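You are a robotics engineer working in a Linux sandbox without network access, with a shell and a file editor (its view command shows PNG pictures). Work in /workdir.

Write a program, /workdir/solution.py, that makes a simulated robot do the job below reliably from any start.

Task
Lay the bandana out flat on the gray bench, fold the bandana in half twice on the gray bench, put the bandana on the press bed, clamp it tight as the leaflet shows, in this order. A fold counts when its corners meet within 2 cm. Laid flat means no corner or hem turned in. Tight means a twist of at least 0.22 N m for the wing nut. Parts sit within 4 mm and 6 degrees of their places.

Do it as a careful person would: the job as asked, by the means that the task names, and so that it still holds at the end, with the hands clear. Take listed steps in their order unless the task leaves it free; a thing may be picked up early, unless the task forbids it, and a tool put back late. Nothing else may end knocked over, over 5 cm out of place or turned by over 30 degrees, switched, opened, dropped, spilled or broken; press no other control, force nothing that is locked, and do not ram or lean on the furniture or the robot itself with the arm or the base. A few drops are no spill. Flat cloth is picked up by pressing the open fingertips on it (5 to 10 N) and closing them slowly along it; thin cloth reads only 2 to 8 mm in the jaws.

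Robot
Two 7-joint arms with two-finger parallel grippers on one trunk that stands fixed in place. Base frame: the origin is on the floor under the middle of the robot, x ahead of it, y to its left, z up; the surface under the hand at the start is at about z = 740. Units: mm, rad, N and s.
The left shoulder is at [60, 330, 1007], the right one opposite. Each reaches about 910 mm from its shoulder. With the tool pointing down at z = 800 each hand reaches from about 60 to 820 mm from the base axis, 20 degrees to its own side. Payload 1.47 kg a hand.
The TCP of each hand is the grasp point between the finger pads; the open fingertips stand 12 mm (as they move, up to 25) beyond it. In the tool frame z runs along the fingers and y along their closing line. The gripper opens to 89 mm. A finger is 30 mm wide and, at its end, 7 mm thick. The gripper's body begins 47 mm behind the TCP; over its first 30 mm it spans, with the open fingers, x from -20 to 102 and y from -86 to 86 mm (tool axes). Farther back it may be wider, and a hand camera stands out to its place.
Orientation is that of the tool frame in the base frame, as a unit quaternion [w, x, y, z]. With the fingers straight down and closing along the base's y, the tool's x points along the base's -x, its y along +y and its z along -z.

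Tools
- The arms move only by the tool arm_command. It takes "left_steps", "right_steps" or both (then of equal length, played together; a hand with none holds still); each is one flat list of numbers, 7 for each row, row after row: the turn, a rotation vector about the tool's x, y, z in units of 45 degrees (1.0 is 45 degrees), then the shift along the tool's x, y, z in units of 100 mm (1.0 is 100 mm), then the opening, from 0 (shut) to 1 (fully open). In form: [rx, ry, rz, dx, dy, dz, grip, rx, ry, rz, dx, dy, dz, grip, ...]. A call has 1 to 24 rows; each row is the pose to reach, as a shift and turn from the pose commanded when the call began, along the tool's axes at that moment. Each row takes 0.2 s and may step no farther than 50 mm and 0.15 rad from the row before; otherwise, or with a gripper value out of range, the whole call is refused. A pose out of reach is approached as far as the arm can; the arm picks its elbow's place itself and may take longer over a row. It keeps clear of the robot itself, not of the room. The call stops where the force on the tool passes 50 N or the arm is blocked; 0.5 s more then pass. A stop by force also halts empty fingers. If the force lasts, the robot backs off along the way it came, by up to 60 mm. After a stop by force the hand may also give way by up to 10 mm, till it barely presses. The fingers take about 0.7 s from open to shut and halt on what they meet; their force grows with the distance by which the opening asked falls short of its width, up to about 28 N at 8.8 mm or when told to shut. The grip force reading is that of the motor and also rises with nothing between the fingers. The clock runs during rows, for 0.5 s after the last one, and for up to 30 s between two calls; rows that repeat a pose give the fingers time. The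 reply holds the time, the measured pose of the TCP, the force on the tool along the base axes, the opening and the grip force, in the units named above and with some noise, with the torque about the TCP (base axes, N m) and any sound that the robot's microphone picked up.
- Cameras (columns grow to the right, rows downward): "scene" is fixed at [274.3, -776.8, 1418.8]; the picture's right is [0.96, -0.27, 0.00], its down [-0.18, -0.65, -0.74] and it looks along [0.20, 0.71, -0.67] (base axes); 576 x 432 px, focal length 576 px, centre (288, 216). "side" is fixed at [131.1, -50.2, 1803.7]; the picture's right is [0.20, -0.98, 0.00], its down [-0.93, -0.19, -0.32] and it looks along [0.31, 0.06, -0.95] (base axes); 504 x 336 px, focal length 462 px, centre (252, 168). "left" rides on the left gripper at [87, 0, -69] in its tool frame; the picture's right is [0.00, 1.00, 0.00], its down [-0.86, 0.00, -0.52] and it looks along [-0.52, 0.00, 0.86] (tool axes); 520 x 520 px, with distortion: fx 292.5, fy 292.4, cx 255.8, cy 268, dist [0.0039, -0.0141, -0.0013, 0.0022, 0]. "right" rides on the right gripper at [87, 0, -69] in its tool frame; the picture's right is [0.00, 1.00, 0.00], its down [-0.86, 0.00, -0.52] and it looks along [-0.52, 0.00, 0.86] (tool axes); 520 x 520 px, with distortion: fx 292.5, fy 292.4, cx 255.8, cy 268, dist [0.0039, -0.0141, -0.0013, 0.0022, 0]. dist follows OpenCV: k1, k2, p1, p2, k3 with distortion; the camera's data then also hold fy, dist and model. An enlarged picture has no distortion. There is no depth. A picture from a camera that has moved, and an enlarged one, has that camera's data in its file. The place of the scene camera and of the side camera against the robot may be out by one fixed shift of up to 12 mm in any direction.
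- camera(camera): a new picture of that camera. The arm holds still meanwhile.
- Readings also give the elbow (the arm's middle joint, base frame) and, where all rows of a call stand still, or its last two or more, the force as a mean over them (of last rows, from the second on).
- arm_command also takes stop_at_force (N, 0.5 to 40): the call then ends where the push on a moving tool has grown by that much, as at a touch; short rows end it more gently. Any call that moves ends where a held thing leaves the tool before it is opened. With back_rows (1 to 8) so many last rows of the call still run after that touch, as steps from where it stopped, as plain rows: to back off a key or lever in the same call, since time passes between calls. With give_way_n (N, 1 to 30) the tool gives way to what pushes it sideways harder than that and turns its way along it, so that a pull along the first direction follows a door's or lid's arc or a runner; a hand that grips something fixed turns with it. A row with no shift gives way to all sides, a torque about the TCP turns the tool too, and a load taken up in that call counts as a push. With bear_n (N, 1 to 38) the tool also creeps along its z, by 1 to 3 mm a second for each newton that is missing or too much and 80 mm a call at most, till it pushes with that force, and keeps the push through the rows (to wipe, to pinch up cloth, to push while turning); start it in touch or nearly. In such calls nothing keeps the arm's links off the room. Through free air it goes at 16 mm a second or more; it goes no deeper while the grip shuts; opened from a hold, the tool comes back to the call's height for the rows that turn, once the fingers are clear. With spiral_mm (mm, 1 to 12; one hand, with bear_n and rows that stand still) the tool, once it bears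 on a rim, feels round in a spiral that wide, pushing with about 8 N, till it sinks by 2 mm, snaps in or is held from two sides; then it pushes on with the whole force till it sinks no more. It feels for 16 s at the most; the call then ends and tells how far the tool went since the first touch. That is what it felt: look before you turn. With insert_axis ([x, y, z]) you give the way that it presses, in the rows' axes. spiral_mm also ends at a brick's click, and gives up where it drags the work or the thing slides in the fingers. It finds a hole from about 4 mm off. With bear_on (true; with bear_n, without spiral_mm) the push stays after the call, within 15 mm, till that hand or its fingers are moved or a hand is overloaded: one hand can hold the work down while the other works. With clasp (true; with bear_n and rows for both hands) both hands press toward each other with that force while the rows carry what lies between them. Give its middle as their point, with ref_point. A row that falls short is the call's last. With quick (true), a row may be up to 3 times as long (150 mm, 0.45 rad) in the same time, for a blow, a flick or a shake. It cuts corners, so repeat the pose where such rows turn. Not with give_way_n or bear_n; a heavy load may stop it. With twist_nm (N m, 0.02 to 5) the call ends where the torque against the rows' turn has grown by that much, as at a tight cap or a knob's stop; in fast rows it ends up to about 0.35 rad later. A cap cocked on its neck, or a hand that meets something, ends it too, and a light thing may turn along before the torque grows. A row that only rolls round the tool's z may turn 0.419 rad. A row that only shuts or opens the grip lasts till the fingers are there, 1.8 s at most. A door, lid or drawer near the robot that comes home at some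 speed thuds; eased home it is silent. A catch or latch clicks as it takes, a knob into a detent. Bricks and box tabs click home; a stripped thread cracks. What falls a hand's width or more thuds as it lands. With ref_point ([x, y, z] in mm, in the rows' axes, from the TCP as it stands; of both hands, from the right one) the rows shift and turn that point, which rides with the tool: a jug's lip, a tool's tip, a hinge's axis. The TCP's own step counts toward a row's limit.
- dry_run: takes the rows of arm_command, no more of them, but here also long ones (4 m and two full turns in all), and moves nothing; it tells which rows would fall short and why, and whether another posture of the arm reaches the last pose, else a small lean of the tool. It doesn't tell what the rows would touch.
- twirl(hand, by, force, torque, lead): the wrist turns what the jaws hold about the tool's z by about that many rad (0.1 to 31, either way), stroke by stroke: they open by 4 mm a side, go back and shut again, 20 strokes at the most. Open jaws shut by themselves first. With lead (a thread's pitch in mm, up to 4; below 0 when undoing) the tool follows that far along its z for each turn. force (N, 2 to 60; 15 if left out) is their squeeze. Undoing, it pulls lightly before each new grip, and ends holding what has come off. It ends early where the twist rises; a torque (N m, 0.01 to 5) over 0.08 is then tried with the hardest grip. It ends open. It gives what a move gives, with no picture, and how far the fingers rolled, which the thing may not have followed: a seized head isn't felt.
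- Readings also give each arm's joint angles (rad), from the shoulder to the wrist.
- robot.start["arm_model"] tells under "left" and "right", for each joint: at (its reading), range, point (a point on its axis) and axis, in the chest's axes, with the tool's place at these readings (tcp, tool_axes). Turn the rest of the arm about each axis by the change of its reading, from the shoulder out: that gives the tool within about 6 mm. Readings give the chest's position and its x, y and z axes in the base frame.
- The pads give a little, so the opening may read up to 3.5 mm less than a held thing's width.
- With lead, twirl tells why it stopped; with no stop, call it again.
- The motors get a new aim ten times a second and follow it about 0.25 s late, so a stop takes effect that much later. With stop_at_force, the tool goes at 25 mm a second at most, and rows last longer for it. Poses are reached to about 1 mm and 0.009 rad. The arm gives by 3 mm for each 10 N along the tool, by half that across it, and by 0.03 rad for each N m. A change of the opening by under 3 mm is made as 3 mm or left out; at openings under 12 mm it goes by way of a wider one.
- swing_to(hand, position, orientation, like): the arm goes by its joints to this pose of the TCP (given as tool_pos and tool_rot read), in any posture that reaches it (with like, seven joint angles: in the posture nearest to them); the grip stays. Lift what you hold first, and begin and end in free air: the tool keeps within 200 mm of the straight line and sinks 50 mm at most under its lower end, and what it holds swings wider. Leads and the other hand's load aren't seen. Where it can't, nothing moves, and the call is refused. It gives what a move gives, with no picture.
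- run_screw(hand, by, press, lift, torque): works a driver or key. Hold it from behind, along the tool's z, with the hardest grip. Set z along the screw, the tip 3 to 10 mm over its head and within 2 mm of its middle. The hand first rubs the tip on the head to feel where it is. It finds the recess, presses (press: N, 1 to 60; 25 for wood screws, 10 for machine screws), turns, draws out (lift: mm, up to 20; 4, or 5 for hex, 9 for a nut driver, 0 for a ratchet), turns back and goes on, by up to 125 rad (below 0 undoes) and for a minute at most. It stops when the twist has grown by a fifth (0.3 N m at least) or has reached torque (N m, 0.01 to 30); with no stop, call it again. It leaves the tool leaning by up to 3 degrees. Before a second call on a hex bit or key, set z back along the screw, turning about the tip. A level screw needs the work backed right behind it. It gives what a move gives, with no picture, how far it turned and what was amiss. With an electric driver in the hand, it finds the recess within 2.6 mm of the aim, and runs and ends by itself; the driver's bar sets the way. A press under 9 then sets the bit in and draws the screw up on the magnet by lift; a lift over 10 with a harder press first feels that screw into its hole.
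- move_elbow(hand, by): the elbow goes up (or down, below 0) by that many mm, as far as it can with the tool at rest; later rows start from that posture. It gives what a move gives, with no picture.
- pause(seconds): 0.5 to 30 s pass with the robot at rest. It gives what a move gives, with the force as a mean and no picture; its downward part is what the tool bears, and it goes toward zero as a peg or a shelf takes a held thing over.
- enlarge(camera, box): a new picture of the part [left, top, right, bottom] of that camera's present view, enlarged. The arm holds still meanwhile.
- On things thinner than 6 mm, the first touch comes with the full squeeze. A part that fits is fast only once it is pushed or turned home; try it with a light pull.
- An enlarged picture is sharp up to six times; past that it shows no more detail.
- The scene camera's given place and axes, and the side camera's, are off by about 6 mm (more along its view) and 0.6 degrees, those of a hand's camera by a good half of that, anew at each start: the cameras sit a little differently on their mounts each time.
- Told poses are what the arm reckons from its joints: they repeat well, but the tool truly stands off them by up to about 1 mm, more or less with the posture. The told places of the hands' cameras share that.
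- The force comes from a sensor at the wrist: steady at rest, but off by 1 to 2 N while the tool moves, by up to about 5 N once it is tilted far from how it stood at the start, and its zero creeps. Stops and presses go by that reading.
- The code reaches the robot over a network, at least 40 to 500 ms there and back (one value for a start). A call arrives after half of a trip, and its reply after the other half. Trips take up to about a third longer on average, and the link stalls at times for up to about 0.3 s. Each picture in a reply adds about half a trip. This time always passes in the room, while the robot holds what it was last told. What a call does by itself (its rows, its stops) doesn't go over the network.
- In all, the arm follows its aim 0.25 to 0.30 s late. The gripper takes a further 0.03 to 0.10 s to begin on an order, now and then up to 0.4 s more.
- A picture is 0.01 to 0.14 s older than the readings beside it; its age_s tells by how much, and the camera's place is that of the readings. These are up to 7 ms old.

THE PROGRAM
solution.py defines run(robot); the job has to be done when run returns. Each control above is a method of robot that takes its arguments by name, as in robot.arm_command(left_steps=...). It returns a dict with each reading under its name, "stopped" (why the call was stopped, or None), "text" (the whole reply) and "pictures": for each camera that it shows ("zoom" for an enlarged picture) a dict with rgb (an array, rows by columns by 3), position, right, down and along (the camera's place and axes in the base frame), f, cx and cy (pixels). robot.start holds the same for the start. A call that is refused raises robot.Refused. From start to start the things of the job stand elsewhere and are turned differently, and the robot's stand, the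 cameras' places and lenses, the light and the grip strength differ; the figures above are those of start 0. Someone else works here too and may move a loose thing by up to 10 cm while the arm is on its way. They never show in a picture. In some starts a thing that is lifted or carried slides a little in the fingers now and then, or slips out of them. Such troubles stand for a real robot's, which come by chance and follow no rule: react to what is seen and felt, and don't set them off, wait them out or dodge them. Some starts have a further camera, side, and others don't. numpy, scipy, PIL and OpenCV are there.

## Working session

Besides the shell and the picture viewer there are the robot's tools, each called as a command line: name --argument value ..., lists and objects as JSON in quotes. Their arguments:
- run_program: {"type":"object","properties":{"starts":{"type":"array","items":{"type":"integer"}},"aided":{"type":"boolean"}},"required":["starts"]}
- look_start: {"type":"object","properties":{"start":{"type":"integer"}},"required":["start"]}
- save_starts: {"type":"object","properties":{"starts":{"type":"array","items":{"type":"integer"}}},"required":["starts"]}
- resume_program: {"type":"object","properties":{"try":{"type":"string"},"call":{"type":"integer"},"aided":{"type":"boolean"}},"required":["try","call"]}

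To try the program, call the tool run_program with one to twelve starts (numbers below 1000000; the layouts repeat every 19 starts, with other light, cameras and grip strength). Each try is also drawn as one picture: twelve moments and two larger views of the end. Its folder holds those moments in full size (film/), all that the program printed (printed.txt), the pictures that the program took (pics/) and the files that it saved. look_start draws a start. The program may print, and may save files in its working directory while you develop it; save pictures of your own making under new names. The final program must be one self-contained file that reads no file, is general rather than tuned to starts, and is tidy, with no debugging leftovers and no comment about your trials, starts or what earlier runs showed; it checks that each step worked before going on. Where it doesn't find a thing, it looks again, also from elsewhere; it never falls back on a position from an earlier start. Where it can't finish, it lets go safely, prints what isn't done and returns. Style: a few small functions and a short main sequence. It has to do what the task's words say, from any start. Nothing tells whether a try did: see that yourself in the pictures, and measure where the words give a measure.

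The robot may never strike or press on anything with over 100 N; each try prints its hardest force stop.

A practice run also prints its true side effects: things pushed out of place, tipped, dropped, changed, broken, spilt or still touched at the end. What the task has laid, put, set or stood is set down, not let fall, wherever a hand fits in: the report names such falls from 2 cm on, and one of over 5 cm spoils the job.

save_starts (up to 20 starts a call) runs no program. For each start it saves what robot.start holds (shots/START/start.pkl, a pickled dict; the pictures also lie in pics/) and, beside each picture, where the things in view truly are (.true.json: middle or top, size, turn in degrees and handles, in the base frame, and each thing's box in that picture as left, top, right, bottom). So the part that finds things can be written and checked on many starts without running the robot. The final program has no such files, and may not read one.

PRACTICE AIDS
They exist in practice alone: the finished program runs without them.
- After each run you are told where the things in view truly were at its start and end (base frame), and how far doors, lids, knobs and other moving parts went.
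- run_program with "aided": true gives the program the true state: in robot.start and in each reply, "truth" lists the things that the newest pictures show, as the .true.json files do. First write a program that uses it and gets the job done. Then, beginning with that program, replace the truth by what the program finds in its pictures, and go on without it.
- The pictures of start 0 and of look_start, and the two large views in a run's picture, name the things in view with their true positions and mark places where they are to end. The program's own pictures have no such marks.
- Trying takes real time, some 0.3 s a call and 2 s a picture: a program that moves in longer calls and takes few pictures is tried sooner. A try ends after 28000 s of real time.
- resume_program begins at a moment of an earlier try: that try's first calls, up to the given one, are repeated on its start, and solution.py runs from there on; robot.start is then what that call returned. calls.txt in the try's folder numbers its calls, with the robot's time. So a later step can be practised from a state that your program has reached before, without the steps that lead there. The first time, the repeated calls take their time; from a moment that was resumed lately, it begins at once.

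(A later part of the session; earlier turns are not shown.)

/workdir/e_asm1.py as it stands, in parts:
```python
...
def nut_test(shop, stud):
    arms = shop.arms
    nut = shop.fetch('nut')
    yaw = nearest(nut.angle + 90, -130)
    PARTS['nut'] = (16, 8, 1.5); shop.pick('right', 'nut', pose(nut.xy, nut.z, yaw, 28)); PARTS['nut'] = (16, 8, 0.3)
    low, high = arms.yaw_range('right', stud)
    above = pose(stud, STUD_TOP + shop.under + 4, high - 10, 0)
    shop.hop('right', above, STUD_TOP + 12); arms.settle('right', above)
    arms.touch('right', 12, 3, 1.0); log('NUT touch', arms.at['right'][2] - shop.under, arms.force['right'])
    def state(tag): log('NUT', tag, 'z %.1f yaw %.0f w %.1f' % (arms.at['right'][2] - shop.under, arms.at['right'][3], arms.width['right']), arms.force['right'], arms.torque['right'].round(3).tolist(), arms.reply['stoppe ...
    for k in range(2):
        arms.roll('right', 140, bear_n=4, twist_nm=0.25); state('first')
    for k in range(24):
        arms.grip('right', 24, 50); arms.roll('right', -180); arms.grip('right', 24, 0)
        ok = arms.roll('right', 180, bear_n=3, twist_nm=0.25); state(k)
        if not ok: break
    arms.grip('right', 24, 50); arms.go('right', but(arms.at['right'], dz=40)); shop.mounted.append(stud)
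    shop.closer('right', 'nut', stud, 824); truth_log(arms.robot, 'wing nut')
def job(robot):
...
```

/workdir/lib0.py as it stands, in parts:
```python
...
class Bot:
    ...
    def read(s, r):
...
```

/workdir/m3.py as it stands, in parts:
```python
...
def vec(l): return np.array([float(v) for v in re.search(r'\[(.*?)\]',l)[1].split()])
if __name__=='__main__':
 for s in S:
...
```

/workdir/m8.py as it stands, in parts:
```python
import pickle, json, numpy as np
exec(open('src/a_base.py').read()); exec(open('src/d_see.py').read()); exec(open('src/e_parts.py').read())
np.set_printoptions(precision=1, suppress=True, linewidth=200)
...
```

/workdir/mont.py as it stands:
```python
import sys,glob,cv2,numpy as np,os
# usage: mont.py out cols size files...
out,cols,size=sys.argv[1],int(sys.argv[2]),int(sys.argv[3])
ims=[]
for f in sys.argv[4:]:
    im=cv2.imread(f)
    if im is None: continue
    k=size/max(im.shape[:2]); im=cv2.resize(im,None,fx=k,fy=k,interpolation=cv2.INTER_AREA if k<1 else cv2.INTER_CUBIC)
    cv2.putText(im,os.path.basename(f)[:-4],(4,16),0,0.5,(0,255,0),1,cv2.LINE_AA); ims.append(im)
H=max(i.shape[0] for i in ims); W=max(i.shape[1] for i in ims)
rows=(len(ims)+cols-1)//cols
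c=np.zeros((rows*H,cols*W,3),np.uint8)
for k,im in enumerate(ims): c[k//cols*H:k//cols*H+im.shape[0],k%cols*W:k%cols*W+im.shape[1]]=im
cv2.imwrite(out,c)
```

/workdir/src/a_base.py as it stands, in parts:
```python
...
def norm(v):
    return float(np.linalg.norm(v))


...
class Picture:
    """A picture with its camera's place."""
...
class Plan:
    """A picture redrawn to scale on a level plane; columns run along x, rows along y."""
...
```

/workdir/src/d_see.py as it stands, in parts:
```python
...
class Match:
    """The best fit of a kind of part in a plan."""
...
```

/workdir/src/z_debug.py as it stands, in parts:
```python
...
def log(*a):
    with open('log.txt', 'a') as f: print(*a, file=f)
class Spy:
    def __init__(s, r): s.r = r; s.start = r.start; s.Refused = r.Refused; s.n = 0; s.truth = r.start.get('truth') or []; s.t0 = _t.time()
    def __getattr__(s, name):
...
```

```bash
cd /workdir; grep -vE "pic [lr]|^TILE|^CHECK" runs/033_start3/log.txt | cut -c1-190 | head -150
```

```text
1 arm_c 516.8 6s  l[483.4, 269.5, 983.5] F[0.3, 0.6, -0.3] T-0.04 w40.5 q[-0.8 -1.1  0.8] e1234 r[443.2, -545.4, 924.6] F[0.4, 0.0, -0.3] T0.0 w40.0 q[-0.4 -1.4 -1.7] e1283 
2 swing 519.1 10s  l[484.1, 269.8, 983.4] F[0.8, 0.6, -0.5] T-0.03 w40.5 q[-0.3  0.   0.2] e1301 
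3 swing 521.8 15s  r[443.7, -545.4, 924.1] F[0.1, -0.2, -0.3] T-0.01 w40.0 q[-0.1 -0.  -2.1] e1302 
6 arm_c 524.6 21s  l[482.7, 270.7, 844.7] F[0.3, 0.2, -0.1] T-0.02 w40.5 q[ 0.  -0.   0.1] e1297 
CLOSER left washer 0.84 [568.7 270.8] off 1.2 0 0 1.0
8 arm_c 526.0 24s  l[482.0, 270.4, 864.5] F[-0.2, 0.2, -0.7] T-0.02 w40.5 q[ 0.  -0.   0.1] e1300 
9 swing 528.5 26s  l[560.2, 272.0, 847.4] F[1.1, 1.5, -1.2] T-0.2 w40.5 q[ 0.3 -0.   0. ] e1276 
10 arm_c 530.3 28s  l[560.0, 271.2, 787.1] F[1.2, 1.5, -1.2] T-0.2 w34.3 q[ 0.5  0.  -0. ] e1237 
11 arm_c 532.3 33s {'stop_at_force': 3.0} l[559.8, 271.3, 775.9] F[0.7, 1.5, -0.4] T-0.19 w34.3 q[ 0.6  0.  -0. ] e1229 stopped in row 6 (left hand): the force on the tool changed by as much
12 arm_c 534.8 37s  l[560.0, 272.7, 779.2] F[1.3, 1.3, -1.0] T-0.17 w23.6 q[ 0.5  0.  -0. ] e1231 
PICK left washer floor 748.3 [578.4 269.9 762.4 173.3 -48.   -0.    0. ] 23.6 [ 1.3  1.3 -1. ]
13 arm_c 536.1 40s  l[559.9, 272.1, 814.7] F[1.2, 1.5, -1.3] T-0.21 w23.6 q[ 0.4  0.  -0. ] e1258 
14 swing 538.5 46s  l[477.2, -17.9, 886.8] F[0.4, 1.0, -1.7] T-0.11 w23.6 q[0.2 0.  0. ] e1283 
15 swing 539.9 50s  l[329.6, -254.4, 887.7] F[-0.3, 0.0, -2.2] T0.01 w23.6 q[ 0.4  0.  -0. ] e1252 
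16 arm_c 541.6 53s  l[329.0, -256.0, 858.0] F[0.2, 0.5, -1.9] T-0.05 w23.6 q[ 0.5  0.  -0. ] e1237 
AIM 0.92 0.68 [ 1.5 -4.3] [ 3. -3.] 0.96 [ 336.9 -272.4  841.3  114.7  -48.1   -0.     0. ]
18 arm_c 543.5 58s  l[341.3, -275.8, 850.3] F[0.2, 0.4, -1.9] T-0.04 w23.6 q[ 0.6  0.  -0. ] e1224 
19 arm_c 545.4 62s {'stop_at_force': 4} l[341.1, -276.1, 840.9] F[0.1, 0.0, -2.0] T-0.01 w23.6 q[ 0.6  0.  -0. ] e1219 
PECK washer 0 False [ 0.3 -0. ] -6.8 [ 0.1  0.  -2. ] [-0.01, -0.03, 0.03] 23.6
20 arm_c 547.6 66s  l[341.0, -275.5, 880.5] F[-0.1, 0.7, -2.4] T-0.02 w35.5 q[ 0.5  0.  -0. ] e1238 
21 arm_c 548.5 67s  l[340.7, -275.1, 897.4] F[0.2, 0.3, -2.1] T-0.04 w35.5 q[ 0.5  0.  -0. ] e1246 
22 swing 550.8 70s  l[476.0, -20.2, 907.6] F[0.8, 0.6, -1.5] T-0.11 w35.5 q[ 0.1 -0.1  0. ] e1291 
23 swing 554.0 74s  l[443.7, 364.6, 924.6] F[0.1, 0.1, -0.3] T-0.01 w35.5 q[-0.2 -0.  -0.1] e1304 
24 arm_c 556.5 77s  l[443.7, 364.5, 925.5] F[0.0, 0.1, -0.2] T-0.01 w39.6 q[-0.2 -0.  -0.1] e1303 r[342.2, -372.3, 902.5] F[0.0, -0.1, -0.1] T-0.01 w40.0 q[-0.6  0.2 -1.8] e1280 
CLOSER right washer 0.92 [ 342.  -285.7] off 0.9 0 0 1.0
26 arm_c 558.1 81s  r[342.5, -372.3, 916.2] F[0.0, 0.0, -0.2] T-0.02 w40.0 q[-0.6  0.2 -1.8] e1278 
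CLOSER right stud 0.88 [ 342.8 -285.6] off 0.2 0 0 0.96
28 arm_c 562.1 87s  r[622.3, -372.2, 916.3] F[0.2, 0.4, 0.0] T-0.01 w40.0 q[ 0.4  0.2 -1.6] e1262 
CLOSER right stud 0.95 [ 623.1 -285.6] off 0.2 0 0 0.96
STUDS [array([ 342.8, -285.6]), array([ 623.1, -285.6])]
30 arm_c 566.8 95s  l[483.7, 271.3, 983.0] F[0.4, 0.3, -0.2] T-0.02 w39.6 q[-0.3  0.1  0.1] e1301 r[443.7, -544.6, 924.2] F[0.1, 0.1, 0.1] T-0.01 w40.0 q[-0.1 -0.  -2.1] e1301 
33 arm_c 569.9 99s  l[542.6, 271.6, 844.7] F[0.0, 0.0, -0.2] T-0.02 w39.6 q[0.2 0.1 0.2] e1281 
CLOSER left washer 0.83 [628.5 271.2] off 1.3 0 0 1.0
35 arm_c 571.3 102s  l[542.4, 272.5, 865.4] F[-0.4, 0.2, -0.2] T-0.02 w39.6 q[0.2 0.1 0.1] e1284 
36 swing 573.7 105s  l[620.1, 272.5, 847.2] F[1.1, 1.5, -1.1] T-0.2 w39.6 q[0.4 0.  0. ] e1260 
37 arm_c 575.3 107s  l[620.3, 272.1, 787.8] F[1.3, 1.3, -0.9] T-0.18 w33.7 q[0.6 0.  0. ] e1225 
38 arm_c 577.4 110s {'stop_at_force': 3.0} l[619.6, 272.4, 776.3] F[1.3, 1.5, -0.6] T-0.2 w33.7 q[0.6 0.  0. ] e1217 stopped in row 7 (left hand): the force on the tool changed by as much as
39 arm_c 579.9 115s  l[620.3, 272.4, 778.6] F[1.3, 1.7, -1.0] T-0.22 w23.6 q[ 0.6 -0.  -0. ] e1217 
PICK left washer floor 748.7 [638.5 270.4 762.  174.1 -48.1  -0.1   0. ] 23.6 [ 1.3  1.7 -1. ]
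40 arm_c 581.2 118s  l[619.9, 272.4, 815.0] F[1.1, 1.2, -1.1] T-0.17 w23.6 q[ 0.5 -0.  -0. ] e1242 
41 swing 582.8 120s  l[476.4, -19.1, 887.5] F[1.0, 0.8, -1.7] T-0.15 w23.6 q[ 0.2  0.  -0. ] e1284 
42 swing 585.2 124s  l[600.6, -261.0, 887.5] F[0.4, 0.6, -1.5] T-0.1 w23.6 q[ 0.9 -0.  -0. ] e1159 
43 arm_c 586.9 127s  l[601.5, -261.3, 857.8] F[1.0, 0.4, -1.5] T-0.09 w23.6 q[ 0.9 -0.  -0. ] e1144 
AIM 0.80 0.70 [ 2.7 -4. ] [ 3.7 -1.7] 0.96 [ 613.6 -275.   841.1  132.7  -48.     0.1    0. ]
45 arm_c 588.8 133s  l[618.3, -277.0, 849.6] F[0.5, 0.8, -1.7] T-0.1 w23.6 q[ 1. -0. -0.] e1116 
46 arm_c 590.8 137s {'stop_at_force': 4} l[618.4, -277.7, 840.7] F[0.5, 0.5, -1.5] T-0.13 w23.6 q[ 1. -0. -0.] e1110 
PECK washer 0 False [ 0.1 -0.4] -6.2 [ 0.5  0.5 -1.5] [0.0, 0.04, -0.03] 23.6
47 arm_c 593.7 142s  l[617.9, -277.0, 878.8] F[0.3, 0.6, -1.6] T-0.08 w35.5 q[ 1.  0. -0.] e1132 
48 arm_c 594.8 143s  l[617.7, -276.8, 897.9] F[0.7, 0.8, -1.2] T-0.12 w35.5 q[ 0.9  0.  -0. ] e1141 
49 swing 597.9 147s  l[476.4, -20.1, 908.3] F[0.7, 0.8, -1.6] T-0.13 w35.5 q[ 0.1  0.  -0. ] e1291 
50 swing 600.4 150s  l[443.2, 364.9, 925.0] F[0.2, -0.1, -0.1] T-0.01 w35.5 q[-0.2 -0.  -0.1] e1303 
51 arm_c 603.7 154s  l[442.9, 364.6, 924.8] F[0.1, 0.0, -0.2] T-0.02 w39.6 q[-0.2 -0.  -0.1] e1303 r[623.5, -372.6, 902.9] F[-0.1, 0.1, -0.5] T-0.01 w40.0 q[ 0.4  0.2 -1.6] e1260 
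CLOSER right washer 0.90 [ 622.1 -285.6] off 1.0 0 0 1.04
53 arm_c 606.9 159s  r[342.3, -371.8, 915.4] F[0.3, 0.2, -0.2] T-0.01 w40.0 q[-0.6  0.1 -1.8] e1278 
CLOSER right stud 0.88 [ 343.  -285.4] off 0.2 0 0 0.96
55 arm_c 610.0 164s  r[623.2, -372.1, 916.7] F[0.3, 0.2, -0.4] T-0.01 w40.0 q[ 0.4  0.2 -1.6] e1263 
CLOSER right stud 0.84 [ 622.6 -285.1] off 0.7 0 0 1.04
STUDS [array([ 343. , -285.4]), array([ 622.6, -285.1])]
57 arm_c 614.4 172s  r[482.5, -285.0, 859.8] F[0.1, 0.0, 0.1] T-0.01 w0.0 q[0.  0.2 0.1] e1299 
58 arm_c 618.5 183s {'stop_at_force': 10} r[483.1, -284.8, 833.9] F[0.1, 0.2, -0.1] T-0.01 w0.0 q[0.1 0.2 0.1] e1295 stopped in row 16 (right hand): the force on the tool changed by as much 
FELT bar 809.7 808.9000999998
59 arm_c 623.9 193s  l[283.6, 365.4, 982.7] F[0.6, 0.6, -0.3] T-0.04 w39.6 q[-1.2 -0.1 -0.1] e1166 r[442.9, -545.5, 924.3] F[0.1, 0.0, -0.3] T-0.01 w40.0 q[-0.1 -0.3 -2.1] e1301 
62 arm_c 633.0 211s  l[311.5, 222.5, 851.7] F[0.3, 0.1, 0.2] T-0.02 w39.6 q[-0.8  0.9  1.4] e1242 
CLOSER left nut 0.53 [309.1 311. ] off 2.8 352 0 0.98
64 arm_c 637.6 221s  l[308.8, 310.9, 805.0] F[0.3, 0.3, 0.4] T-0.02 w55.6 q[-0.5  0.6  0.3] e1284 
65 arm_c 641.4 226s {'stop_at_force': 3.0} l[309.2, 311.0, 770.1] F[0.3, 0.8, 0.8] T-0.01 w55.6 q[-0.3  0.6  0.3] e1299 stopped in row 16 (left hand): the force on the tool changed by as muc
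66 arm_c 644.0 230s  l[308.6, 310.8, 774.3] F[0.3, -0.1, -0.2] T-0.02 w34.0 q[-0.3  0.6  0.3] e1297 
PICK left nut floor 748.5 [308.9 310.9 749.3 210.    0.    0.    0. ] 34.0 [ 0.3 -0.1 -0.2]
67 arm_c 645.3 233s  l[308.9, 310.9, 810.2] F[0.3, 0.1, -0.5] T-0.02 w34.0 q[-0.5  0.6  0.3] e1282 
68 arm_c 648.6 240s  l[452.5, -24.7, 778.4] F[0.4, 0.1, -0.3] T-0.02 w34.0 q[0.6 0.8 0.6] e1222 
69 arm_c 650.7 244s {'stop_at_force': 3.0} l[453.1, -24.7, 765.9] F[0.2, -0.1, -0.1] T-0.02 w34.0 q[0.6 0.7 0.6] e1216 stopped in row 7 (left hand): the force on the tool changed by as much 
70 arm_c 652.8 247s  l[452.3, -23.9, 805.6] F[0.5, 0.2, 0.1] T-0.02 w45.6 q[0.6 0.8 0.5] e1235 
71 arm_c 655.0 250s  l[366.3, -24.7, 839.4] F[0.3, 0.1, 0.0] T-0.02 w39.6 q[0.3 0.8 1.1] e1280 
CLOSER left nut 0.43 [455. -22.] off 3.6 296 0 0.98
73 arm_c 659.8 259s  l[458.9, -30.4, 777.4] F[0.3, -0.1, -0.1] T-0.01 w49.6 q[0.7 0.8 0.1] e1209 
74 arm_c 662.1 261s {'stop_at_force': 3.0} l[458.6, -30.8, 762.9] F[-0.4, 0.2, 0.9] T-0.01 w49.6 q[0.7 0.8 0.1] e1203 stopped in row 8 (left hand): the force on the tool changed by as much a
75 arm_c 664.9 265s  l[462.4, -32.9, 774.4] F[1.6, -0.4, 12.8] T-0.05 w18.9 q[0.7 0.8 0.1] e1208 
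PICK left nut floor 740.3 [462.7 -32.9 749.4 115.9  -0.4  -0.7   0. ] 18.9 [ 1.6 -0.4 12.8]
76 arm_c 666.3 269s  l[459.3, -29.3, 801.3] F[0.4, 0.3, -0.5] T-0.02 w18.4 q[0.6 0.9 0. ] e1221 
77 arm_c 671.0 282s  l[461.4, -2.9, 780.2] F[-1.6, 0.0, -3.3] T0.22 w18.4 q[ 1.7  1.2 -1.6] e960 
78 arm_c 673.2 288s {'stop_at_force': 3.0} l[461.8, -2.8, 766.9] F[-1.1, -0.2, -2.3] T0.17 w18.4 q[ 1.7  1.2 -1.6] e954 stopped in row 8 (left hand): the force on the tool changed by as much
79 arm_c 675.4 292s  l[461.4, -2.9, 806.8] F[-1.4, -0.1, -3.0] T0.2 w30.4 q[ 1.6  1.3 -1.6] e973 
80 arm_c 678.3 295s  l[454.5, -24.6, 855.3] F[0.0, 0.5, -0.2] T-0.02 w30.4 q[ 0.6  1.1 -0.7] e1230 
81 arm_c 683.9 302s  l[443.3, 364.0, 924.2] F[-0.1, -0.2, -0.1] T-0.01 w40.5 q[0.5 2.1 0.3] e1276 r[447.1, -328.8, 923.9] F[0.1, 0.1, -0.2] T-0.02 w40.0 q[-0.2 -0.  -1.6] e1304 
82 arm_c 686.4 305s  l[442.5, 364.9, 925.1] F[-0.1, 0.7, -0.5] T-0.02 w40.5 q[0.5 2.1 0.3] e1275 r[452.7, -111.5, 843.2] F[0.5, 0.3, 0.2] T-0.01 w40.0 q[ 0.1  0.3 -1. ] e1292 
83 swing 689.8 309s  l[443.2, 364.6, 925.5] F[0.2, -0.1, -0.2] T-0.02 w40.5 q[-0.2  0.  -0.1] e1303 
CLOSER right nut 0.72 [456.3 -15. ] off 10.5 200 1 0.98
85 arm_c 693.2 315s  r[456.0, -15.4, 787.7] F[0.2, 0.4, 0.3] T-0.02 w28.1 q[ 0.4  0.3 -1.1] e1256 
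86 arm_c 696.1 319s {'stop_at_force': 3.0} r[456.2, -15.3, 765.2] F[0.1, 0.2, 0.2] T-0.02 w28.1 q[ 0.5  0.3 -1.1] e1247 stopped in row 11 (right hand): the force on the tool changed by as mu
87 arm_c 698.8 323s  r[456.2, -15.3, 766.6] F[0.3, 0.1, -0.1] T-0.02 w16.0 q[ 0.5  0.3 -1.1] e1247 
PICK right nut floor 740.1 [456.3 -15.1 741.6 -70.1   0.    0.    0. ] 16.0 [ 0.3  0.1 -0.1]
88 arm_c 700.1 326s  r[455.8, -15.8, 802.5] F[0.3, 0.3, -0.4] T-0.01 w16.0 q[ 0.4  0.3 -1.1] e1261 
89 arm_c 703.0 333s  r[342.7, -285.2, 854.3] F[0.4, 0.1, -0.4] T-0.02 w16.0 q[-0.5  0.1 -2.3] e1293 
90 arm_c 706.0 343s {'stop_at_force': 3} r[343.6, -285.3, 845.0] F[1.5, 0.4, -3.1] T-0.02 w16.0 q[-0.4  0.1 -2.3] e1295 stopped in row 11 (right hand): the force on the tool changed by as mu
NUT touch [ 343.5 -285.3  820.   -40.    -0.2   -0.2    0. ] 1.4900000159683486 [ 1.5  0.4 -3.1]
91 arm_c 711.0 365s {'bear_n': 4, 'twist_nm': 0.15} r[343.2, -285.0, 843.9] F[-0.7, 0.2, 2.8] T-0.01 w16.0 q[-0.6  0.8  1.6] e1270 
NUT first [ 343.2 -285.   818.9 -290.4    0.1    0.1    0. ] [-0.7  0.2  2.8] [-0.   0.1 -0. ] None
92 arm_c 713.9 370s  r[342.9, -284.8, 843.5] F[0.4, 0.1, -0.1] T-0.02 w47.9 q[-0.4  0.2 -1.2] e1294 
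93 arm_c 720.2 387s {'twist_nm': 0.12} r[343.0, -285.2, 843.1] F[0.4, 0.2, 0.1] T-0.02 w47.9 q[-0.4  0.2 -1.2] e1294 
STROKE 0 True [ 342.8 -285.1  818.1 -109.6   -0.    -0.4   48. ] [0.4 0.2 0.1] [-0.03, 0.05, -0.02] 47.9 None
94 arm_c 726.1 401s {'twist_nm': 0.12} r[343.0, -285.1, 842.0] F[0.1, 0.1, -0.4] T-0.02 w47.9 q[-0.4  0.2 -1.2] e1295 
STROKE 1 True [ 342.8 -285.   817.  -110.    -0.    -0.4   48. ] [ 0.1  0.1 -0.4] [-0.02, 0.01, -0.02] 47.9 None
95 arm_c 731.6 414s {'twist_nm': 0.12} r[343.6, -285.1, 842.0] F[0.1, 0.1, 0.0] T-0.02 w47.6 q[-0.4  0.2 -1.2] e1295 
STROKE 2 True [ 343.5 -285.2  817.  -109.7    0.2   -0.1   48. ] [0.1 0.1 0. ] [-0.02, 0.01, -0.02] 47.6 None
96 arm_c 737.5 428s {'twist_nm': 0.12} r[343.6, -285.1, 841.6] F[0.0, 0.1, -0.2] T-0.02 w47.9 q[-0.4  0.2 -1.2] e1295 
STROKE 3 True [ 343.5 -285.2  816.6 -109.8    0.2   -0.1   48. ] [ 0.   0.1 -0.2] [-0.02, 0.0, -0.02] 47.9 None
97 arm_c 743.5 447s {'twist_nm': 0.12} r[343.8, -284.9, 840.8] F[0.1, 0.1, -0.3] T-0.02 w47.6 q[-0.4  0.2 -1.1] e1295 
STROKE 4 True [ 343.7 -285.   815.8 -110.     0.2   -0.1   48. ] [ 0.1  0.1 -0.3] [-0.02, 0.01, -0.02] 47.6 None
98 arm_c 750.0 467s {'twist_nm': 0.12} r[343.3, -285.6, 840.4] F[0.8, 0.2, 0.0] T-0.01 w47.9 q[-0.4  0.2 -1.2] e1294 
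STROKE 5 True [ 343.2 -285.6  815.4 -109.8    0.    -0.2   48. ] [0.8 0.2 0. ] [-0.03, 0.1, -0.01] 47.9 None
99 arm_c 756.1 486s {'twist_nm': 0.12} r[343.2, -285.2, 839.3] F[0.4, 0.1, -0.3] T-0.01 w47.9 q[-0.4  0.2 -1.2] e1296 
STROKE 6 True [ 343.  -285.2  814.3 -109.8    0.2   -0.3   48. ] [ 0.4  0.1 -0.3] [-0.01, 0.06, -0.01] 47.9 None
100 arm_c 761.9 503s {'twist_nm': 0.12} r[343.1, -285.0, 839.3] F[0.2, 0.2, -0.5] T-0.02 w47.9 q[-0.4  0.2 -1.2] e1295 
STROKE 7 True [ 343.  -285.1  814.3 -110.     0.3   -0.    48. ] [ 0.2  0.2 -0.5] [-0.04, 0.03, -0.02] 47.9 None
101 arm_c 767.4 522s {'twist_nm': 0.12} r[343.4, -285.7, 838.5] F[-0.3, 0.2, 0.0] T-0.02 w47.9 q[-0.4  0.2 -1.2] e1296 
STROKE 8 True [ 343.4 -285.7  813.5 -109.5    0.1   -0.1   48. ] [-0.3  0.2  0. ] [-0.02, -0.03, -0.02] 47.9 None
102 arm_c 773.2 543s {'twist_nm': 0.12} r[343.0, -285.2, 837.7] F[0.0, 0.1, -0.1] T-0.02 w47.6 q[-0.4  0.2 -1.2] e1295 
STROKE 9 True [ 342.9 -285.3  812.7 -110.     0.3   -0.    48. ] [ 0.   0.1 -0.1] [-0.01, 0.0, -0.02] 47.6 None
103 arm_c 774.3 545s  r[342.7, -285.2, 877.7] F[0.3, 0.6, -0.3] T-0.02 w47.6 q[-0.5  0.2 -1.1] e1285 
104 arm_c 778.6 551s  l[643.9, 365.5, 983.2] F[0.5, 0.8, -0.1] T-0.04 w40.5 q[ 0.2  0.  -0.1] e1281 r[443.5, -545.2, 924.0] F[0.3, 0.3, 0.1] T-0.02 w39.6 q[-0.  -0.3 -2.1] e1302 
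107 arm_c 785.8 566s  l[679.0, 296.4, 850.4] F[0.2, 0.4, -0.1] T-0.01 w40.5 q[0.6 0.  0.1] e1215 
CLOSER left nut 0.34 [766.8 292.9] off 3.6 304 0 0.98
109 arm_c 789.5 574s  l[644.0, 284.9, 983.7] F[0.6, 0.4, -0.1] T-0.03 w40.5 q[0.2 0.1 0.1] e1281 
112 arm_c 796.7 592s  l[677.0, 291.9, 850.8] F[0.1, 0.5, -0.3] T-0.01 w40.5 q[0.6 0.  0.1] e1215 
CLOSER left nut 0.31 [765.9 293.9] off 3.1 312 0 0.98
114 arm_c 803.1 603s  l[643.4, 444.5, 983.1] F[0.7, 0.7, -0.4] T-0.04 w40.5 q[ 0.2 -0.2 -0.3] e1277 
116 arm_c 810.6 618s  l[464.2, 285.7, 983.4] F[0.5, 0.5, 0.3] T-0.03 w40.5 q[-0.4  0.1  0.1] e1298 
119 arm_c 817.5 630s  l[482.3, 272.4, 851.3] F[0.4, 0.0, 0.4] T-0.02 w40.5 q[0.  0.1 0.1] e1297 
CLOSER left nut 0.47 [569.6 270.2] off 1.9 288 2 0.98
121 arm_c 822.5 639s  l[570.4, 271.1, 804.8] F[-0.2, 0.4, 0.3] T-0.01 w56.4 q[ 0.4 -0.   1.4] e1259 
122 arm_c 826.4 645s {'stop_at_force': 3.0} l[570.4, 271.0, 770.4] F[0.1, 0.1, 0.7] T-0.01 w56.4 q[ 0.4 -0.   1.4] e1249 stopped in row 16 (left hand): the force on the tool changed by as mu
123 arm_c 829.1 649s  l[568.8, 270.2, 774.8] F[-2.4, 0.6, 1.5] T0.04 w15.1 q[ 0.4 -0.   1.4] e1251 
PICK left nut floor 748.8 [569.4 270.2 749.8 254.9   0.   -0.    0. ] 15.1 [-2.4  0.6  1.5]
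124 arm_c 830.6 653s  l[569.4, 269.8, 810.5] F[-0.6, 0.9, -6.0] T0.04 w15.1 q[ 0.4 -0.   1.4] e1263 
125 arm_c 834.1 661s  l[452.4, -26.3, 776.9] F[-0.1, -1.8, -2.5] T0.07 w15.1 q[0.5 0.2 2.2] e1242 
126 arm_c 835.4 663s {'stop_at_force': 3.0} l[452.6, -25.8, 777.0] F[0.1, -1.0, -2.5] T0.02 w15.1 q[0.5 0.2 2.2] e1242 stopped in row 3 (left hand): the force on the tool changed by as much 
127 arm_c 837.5 667s  l[451.4, -24.6, 817.1] F[0.1, 0.2, -0.2] T-0.01 w26.4 q[0.4 0.2 2.1] e1258 
128 arm_c 841.0 672s  l[365.3, -24.0, 838.6] F[0.3, 0.5, 0.3] T-0.01 w39.6 q[0.2 0.4 0.9] e1286 
CLOSER left nut 0.45 [454. -24.] off 1.4 88 2 0.98
130 arm_c 846.5 681s  l[454.6, -14.8, 778.9] F[0.3, 0.2, 0.5] T-0.01 w49.6 q[0.5 0.1 2.3] e1247 
131 arm_c 848.3 684s {'stop_at_force': 3.0} l[454.4, -14.6, 771.3] F[-0.2, 0.4, 0.7] T-0.01 w49.6 q[0.5 0.1 2.3] e1243 stopped in row 5 (left hand): the force on the tool changed by as much 
132 arm_c 851.1 689s  l[453.8, -14.6, 774.6] F[-2.4, 0.4, -0.2] T-0.04 w15.1 q[0.5 0.1 2.3] e1246 
PICK left nut floor 748.7 [454.1 -14.9 749.6 268.1   0.   -0.    0. ] 15.1 [-2.4  0.4 -0.2]
133 arm_c 852.5 693s  l[454.3, -14.4, 810.1] F[-0.6, 1.8, -4.4] T-0.1 w15.1 q[0.4 0.1 2.3] e1258 
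134 arm_c 856.4 701s  l[453.7, -20.6, 825.5] F[0.2, 0.2, 0.5] T-0.01 w0.0 q[0.4 0.4 0.6] e1258 stopped in row 17 (left hand): the held thing left the tool; the commanded pose is now the meas
135 arm_c 859.1 704s  l[453.4, -21.6, 864.5] F[0.0, 0.2, 0.5] T-0.01 w12.4 q[0.3 0.4 0.6] e1267 
136 arm_c 862.8 709s  l[453.2, -25.5, 855.2] F[-0.2, 0.0, 0.0] T-0.01 w12.4 q[ 0.4  0.7 -1. ] e1259 
137 arm_c 868.3 717s  l[442.3, 364.6, 924.2] F[0.0, 0.7, 0.2] T-0.01 w40.5 q[-0.2  0.3 -0.2] e1303 r[447.8, -328.5, 923.8] F[0.0, 0.1, 0.1] T-0.02 w39.6 q[-0.2 -0.  -1.6] e1303 
138 arm_c 870.9 721s  l[443.3, 365.0, 925.4] F[0.0, 0.5, 0.0] T0.0 w40.5 q[-0.2  0.3 -0.2] e1303 r[453.3, -111.9, 842.1] F[0.3, 0.1, 0.0] T-0.01 w39.6 q[ 0.1  0.3 -1. ] e1290 
CLOSER right nut 0.39 [439.3 -28. ] off 14.0 16 2 0.98
```

View /workdir/runs/033_start3/film.png

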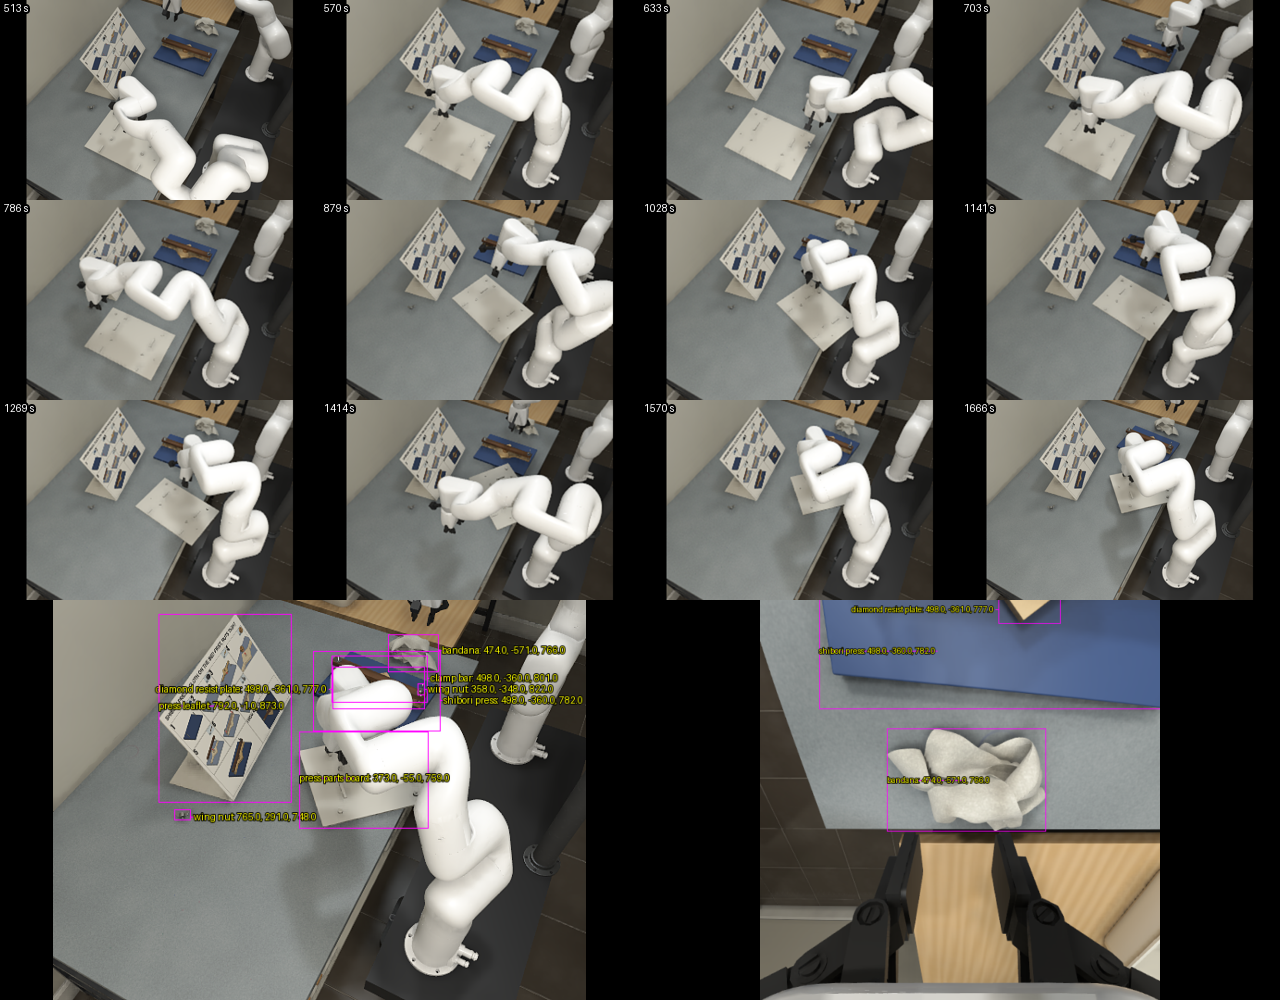

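```bash
cd /workdir && sed -i "s/s.n = 0; s.truth/s.n = 0; s.capped = 0; s.truth/" src/z_debug.py && grep -E "^TILE|^CHECK|CLOSER|pic" runs/033_start3/log.txt | sed -n '30,75p' | cut -c1-100 | tr '\n' ';'; d=runs/033_start3; python3 mont.py v/a.png 4 330 $d/p061.png $d/p063.png $d/p072.png $d/p084.png $d/p105.png $d/p106.png $d/p108.png $d/p113.png $d/p117.png $d/p118.png $d/p120.png $d/p129.png
```

```text
CHECK 0.66;63 pic l;CLOSER left nut 0.53 [309.1 311. ] off 2.8 352 0 0.98;72 pic l;CLOSER left nut 0.43 [455. -22.] off 3.6 296 0 0.98;84 pic r;CLOSER right nut 0.72 [456.3 -15. ] off 10.5 200 1 0.98;105 pic l;TILE nut [230. 650.] 0.54 [765.5 296.2] 304;106 pic l;CHECK 0.49;108 pic l;CLOSER left nut 0.34 [766.8 292.9] off 3.6 304 0 0.98;110 pic l;TILE nut [230. 570.] 0.52 [764.2 291.2] 312;111 pic l;CHECK 0.48;113 pic l;CLOSER left nut 0.31 [765.9 293.9] off 3.1 312 0 0.98;115 pic l;TILE nut [230. 730.] 0.28 [596.8 339.4] 0;117 pic l;TILE nut [ 50. 570.] 0.44 [568.6 271.9] 272;118 pic l;CHECK 0.50;120 pic l;CLOSER left nut 0.47 [569.6 270.2] off 1.9 288 2 0.98;129 pic l;CLOSER left nut 0.45 [454. -24.] off 1.4 88 2 0.98;139 pic r;CLOSER right nut 0.39 [439.3 -28. ] off 14.0 16 2 0.98;143 pic l;TILE nut [-30. 260.] 0.40 [500.5 -50.6] 128;144 pic l;CHECK 0.47;146 pic l;CLOSER left nut 0.46 [496.8 -46.6] off 5.4 240 2 0.98;155 pic l;CLOSER left nut 0.41 [478.3 -22.7] off 25.4 296 2 0.98;158 pic r;CLOSER right nut 0.35 [478.3 -23.7] off 25.4 320 2 0.98;161 pic l;TILE nut [-30. 260.] 0.37 [479.9 -22.5] 336;162 pic l;CHECK 0.46;164 pic l;
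```

View /workdir/v/a.png

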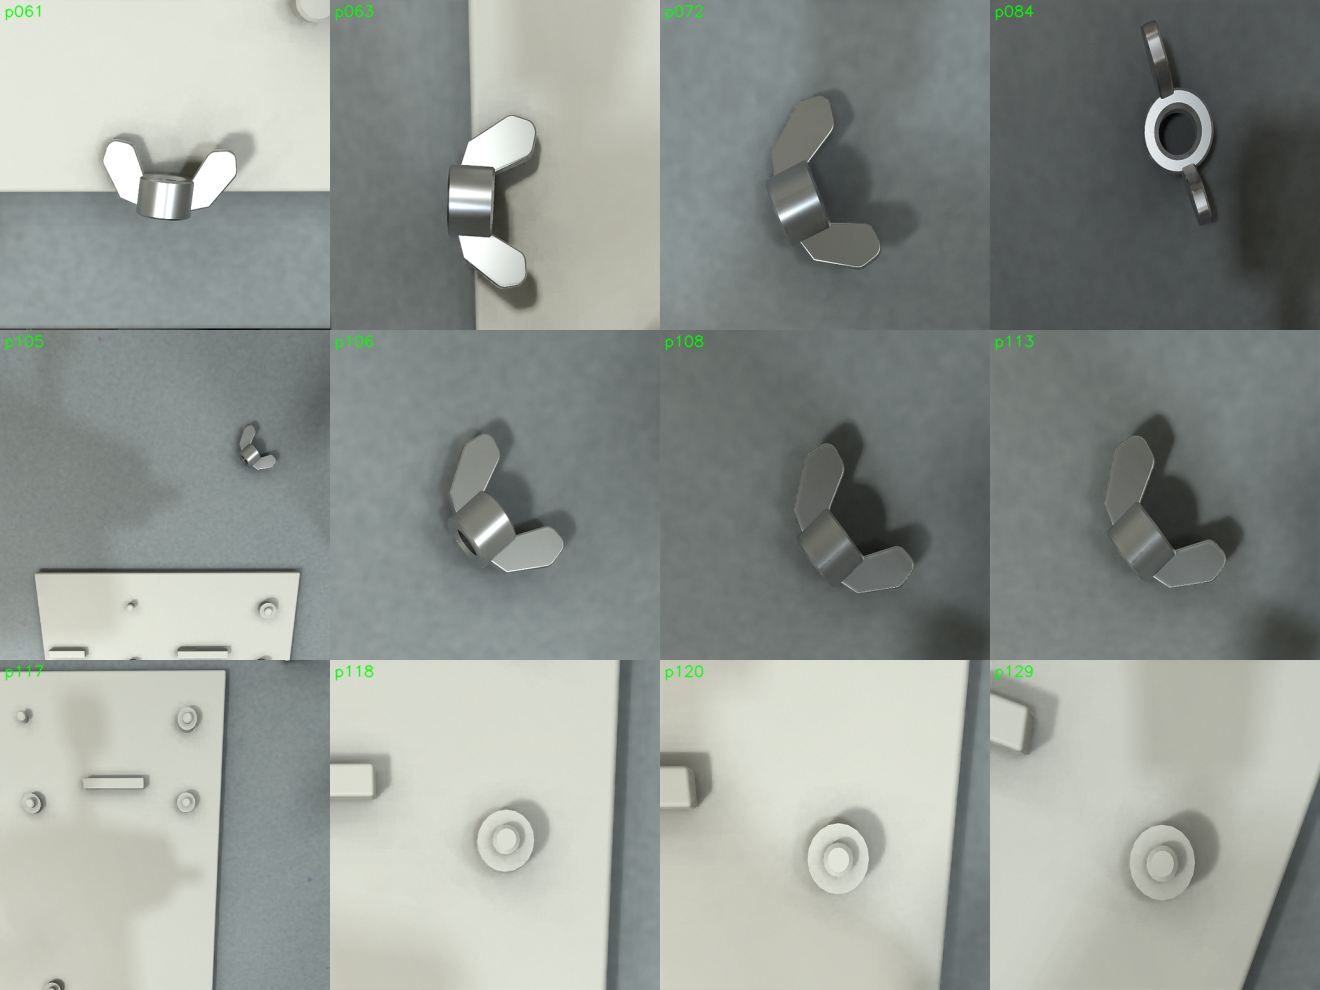

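```bash
cd /workdir && cat > m9.py <<'EOF'
import pickle, glob, sys, re, numpy as np
exec(open('src/a_base.py').read()); exec(open('src/d_see.py').read()); exec(open('src/e_parts.py').read())
def load(f):
    p, truth, kw, _ = pickle.load(open(f + '.pkl', 'rb')); p['rgb'] = cv2.imread(f + '.png')[..., ::-1].copy(); return Picture(p), truth
def cases():
    for lg in sorted(glob.glob('runs/0[23]*/log.txt')):
        L = open(lg).read().split('\n')
        for a, b in zip(L, L[1:]):
            m = re.match(r'CLOSER (\w+) nut ([\d.]+) \[\s*([-\d.]+)\s+([-\d.]+)\s*\]', b)
            if m and ' pic ' in a: yield lg[:-7] + 'p%03d' % int(a.split()[0]), np.array([float(m[3]), float(m[4])])
if __name__ == '__main__':
    ims = []
    for f, xy in cases():
        pic, truth = load(f); t = [t for t in truth if t['name'] == 'wing nut' and norm(np.array(t['centre'][:2]) - xy) < 25]
        if not t and len(ims) > 14: continue
        z = (756 if t[0]['centre'][2] > 753 else 748) if t else 756
        m = Match(Plan(pic, xy, 38, z, 3), 'nut', sizes=(0.98,)); plan = Plan(pic, m.xy, 27, z, 6)
        im = np.ascontiguousarray((plan.rgb.clip(0, 255) / 255) ** 0.7 * 255).astype(np.uint8)
        for line in m.shape:
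            q = (line * m.size * np.exp(1j * np.radians(m.angle)) + 27 + 27j) * 6
            cv2.polylines(im, [np.int32(np.c_[q.real, q.imag])], False, (255, 0, 0), 1)
        cv2.putText(im, '%s %.2f' % (f[5:8] + f[-4:], m.score), (4, 16), 0, 0.5, (0, 255, 0), 1)
        cv2.putText(im, str([(t['centre'][2], t.get('tilt')) for t in t]), (4, 316), 0, 0.5, (0, 255, 0), 1); ims.append(im)
    print(len(ims)); ims = ims[:16] + [ims[0] * 0] * max(0, 16 - len(ims))
    cv2.imwrite('v/a.png', np.vstack([np.hstack(ims[i:i + 4]) for i in range(0, 16, 4)])[..., ::-1])
EOF
python3 m9.py; python3 - <<'EOF'
import json,glob
for i in range(19):
    s=set()
    for f in glob.glob('/workdir/shots/%d/pics/*.true.json'%i):
        for t in json.load(open(f))['things']:
            if t['name']=='wing nut': s.add((tuple(t['centre']),t.get('tilt'),t['yaw'],tuple(t.get('size',()))))
    print(i,s)
EOF
```

```text
19
0 {((663.0, 260.0, 748.0), 90, 60.0, (39.0, 16.0, 21.0)), ((244.0, 289.0, 748.0), 90, 0.0, (39.0, 16.0, 21.0))}
1 {((255.0, 393.0, 756.0), 90, 98.0, (39.0, 16.0, 21.0)), ((672.0, 339.0, 748.0), 90, 33.0, (39.0, 16.0, 21.0))}
2 {((678.0, 574.0, 748.0), 90, 21.0, (39.0, 16.0, 21.0)), ((291.0, 386.0, 748.0), 90, 6.0, (39.0, 16.0, 21.0))}
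3 {((308.0, 307.0, 756.0), 90, 86.0, (39.0, 16.0, 21.0)), ((765.0, 291.0, 748.0), 90, 41.0, (39.0, 16.0, 21.0))}
4 {((266.0, 464.0, 758.0), 0, -89.0, (39.0, 16.0, 21.0)), ((647.0, 272.0, 748.0), 90, 115.0, (39.0, 16.0, 21.0))}
5 {((245.0, 367.0, 748.0), 90, 103.0, (39.0, 16.0, 21.0)), ((635.0, 418.0, 750.0), 0, -99.0, (39.0, 16.0, 21.0))}
6 {((649.0, 342.0, 748.0), 90, -70.0, (39.0, 16.0, 21.0)), ((241.0, 370.0, 756.0), 90, 150.0, (39.0, 16.0, 21.0))}
7 {((747.0, 480.0, 748.0), 90, -149.0, (39.0, 16.0, 21.0)), ((350.0, 472.0, 758.0), 0, -87.0, (39.0, 16.0, 21.0))}
8 {((348.0, 533.0, 756.0), 90, -107.0, (39.0, 16.0, 21.0)), ((763.0, 524.0, 748.0), 90, -79.0, (39.0, 16.0, 21.0))}
9 {((242.0, 457.0, 756.0), 90, 141.0, (39.0, 16.0, 21.0)), ((643.0, 405.0, 748.0), 90, -73.0, (39.0, 16.0, 21.0))}
10 {((688.0, 355.0, 748.0), 90, -116.0, (39.0, 16.0, 21.0)), ((272.0, 356.0, 758.0), 0, -88.0, (39.0, 16.0, 21.0))}
11 {((810.0, 399.0, 748.0), 90, -92.0, (39.0, 16.0, 21.0)), ((366.0, 397.0, 758.0), 0, -87.0, (39.0, 16.0, 21.0))}
12 {((356.0, 488.0, 756.0), 90, 75.0, (39.0, 16.0, 21.0)), ((828.0, 383.0, 748.0), 90, 114.0, (39.0, 16.0, 21.0))}
13 {((358.0, 461.0, 750.0), 148, -94.0, (39.0, 16.0, 21.0)), ((828.0, 396.0, 748.0), 90, 145.0, (39.0, 16.0, 21.0))}
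14 {((646.0, 158.0, 748.0), 90, -136.0, (39.0, 16.0, 21.0)), ((295.0, 313.0, 748.0), 90, 72.0, (39.0, 16.0, 21.0))}
15 {((296.0, 329.0, 756.0), 90, -3.0, (39.0, 16.0, 21.0)), ((694.0, 398.0, 748.0), 90, 102.0, (39.0, 16.0, 21.0))}
16 {((253.0, 373.0, 750.0), 0, 104.0, (39.0, 16.0, 21.0)), ((696.0, 446.0, 748.0), 90, 151.0, (39.0, 16.0, 21.0))}
17 {((812.0, 311.0, 748.0), 90, -14.0, (39.0, 16.0, 21.0)), ((414.0, 500.0, 748.0), 90, -174.0, (39.0, 16.0, 21.0))}
18 {((369.0, 243.0, 748.0), 91, -28.0, (39.0, 16.0, 21.0)), ((706.0, 481.0, 748.0), 90, 56.0, (39.0, 16.0, 21.0))}
```

View /workdir/v/a.png

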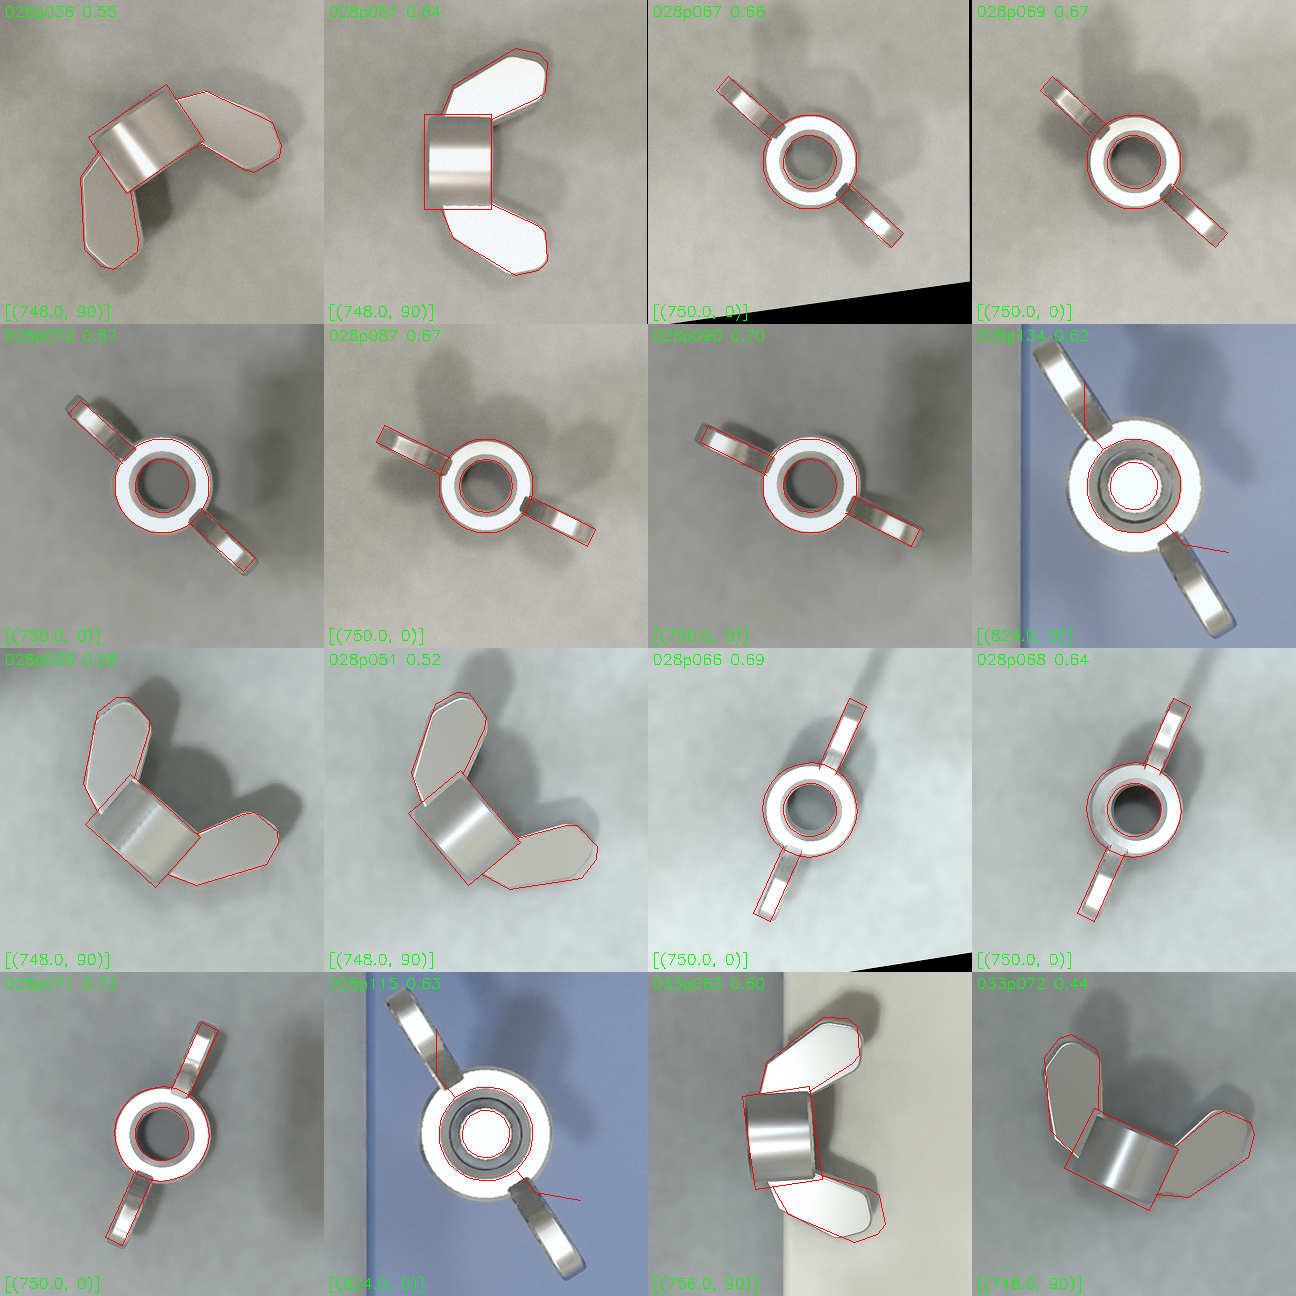

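```bash
cd /workdir && cat > m10.py <<'EOF'
import json,glob,numpy as np
way=lambda d: np.array([np.cos(np.radians(d)),np.sin(np.radians(d))])
for i in range(19):
    th={}
    for f in glob.glob('/workdir/shots/%d/pics/*.true.json'%i):
        for t in json.load(open(f))['things']: th[t['name']]=t
    press=np.array(th['press bed']['top'][:2] if 'top' in th['press bed'] else th['press bed']['centre'][:2]); L=th['press leaflet']; c=np.array(L['centre'][:2])-press
    a=way(L['yaw']); b=way(L['yaw']+90); sx,sy,sz=L['size']; out=[]
    for z in (884,930):
        k=(1005-z)/265; pts=np.array([c+u*a*sx/2+v*b*sy/2*k for u in np.linspace(-1,1,200) for v in (-1,1)])-[140,0]
        j=np.linalg.norm(pts,axis=1).argmin(); out.append((z,int(np.linalg.norm(pts[j])),int(np.degrees(np.arctan2(pts[j][1],pts[j][0])))))
    print(i,press,c,L['yaw'],L['size'],out, th['press parts board']['size'], np.array(th['press parts board']['centre'][:2])-press)
EOF
python3 m10.py
```

```text
0 [ 433. -335.] [337. 259.] -75.0 [420.0, 193.0, 265.0] [(884, 213, 14), (930, 230, 14)] [250.0, 360.0, 20.0] [  1. 652.]
1 [ 433. -235.] [314. 286.] -89.0 [420.0, 193.0, 265.0] [(884, 153, 29), (930, 168, 26)] [250.0, 360.0, 20.0] [  0. 650.]
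2 [ 483. -185.] [311. 259.] -82.0 [420.0, 193.0, 265.0] [(884, 162, 16), (930, 179, 15)] [250.0, 360.0, 20.0] [ -1. 646.]
3 [ 483. -285.] [309. 284.] -82.0 [420.0, 193.0, 265.0] [(884, 169, 24), (930, 185, 22)] [250.0, 360.0, 20.0] [  0. 650.]
4 [ 433. -235.] [349. 206.] -96.0 [420.0, 193.0, 265.0] [(884, 143, 0), (930, 159, 0)] [250.0, 360.0, 20.0] [-18. 668.]
5 [ 433. -185.] [335. 379.] -86.0 [420.0, 193.0, 265.0] [(884, 234, 45), (930, 247, 42)] [250.0, 360.0, 20.0] [  4. 661.]Traceback (most recent call last):
  File "/workdir/m10.py", line 7, in <module>
    press=np.array(th['press bed']['top'][:2] if 'top' in th['press bed'] else th['press bed']['centre'][:2]); L=th['press leaflet']; c=np.array(L['centre'][:2])-press
                                                                                                                 ~~^^^^^^^^^^^^^^^^^
KeyError: 'press leaflet'
```

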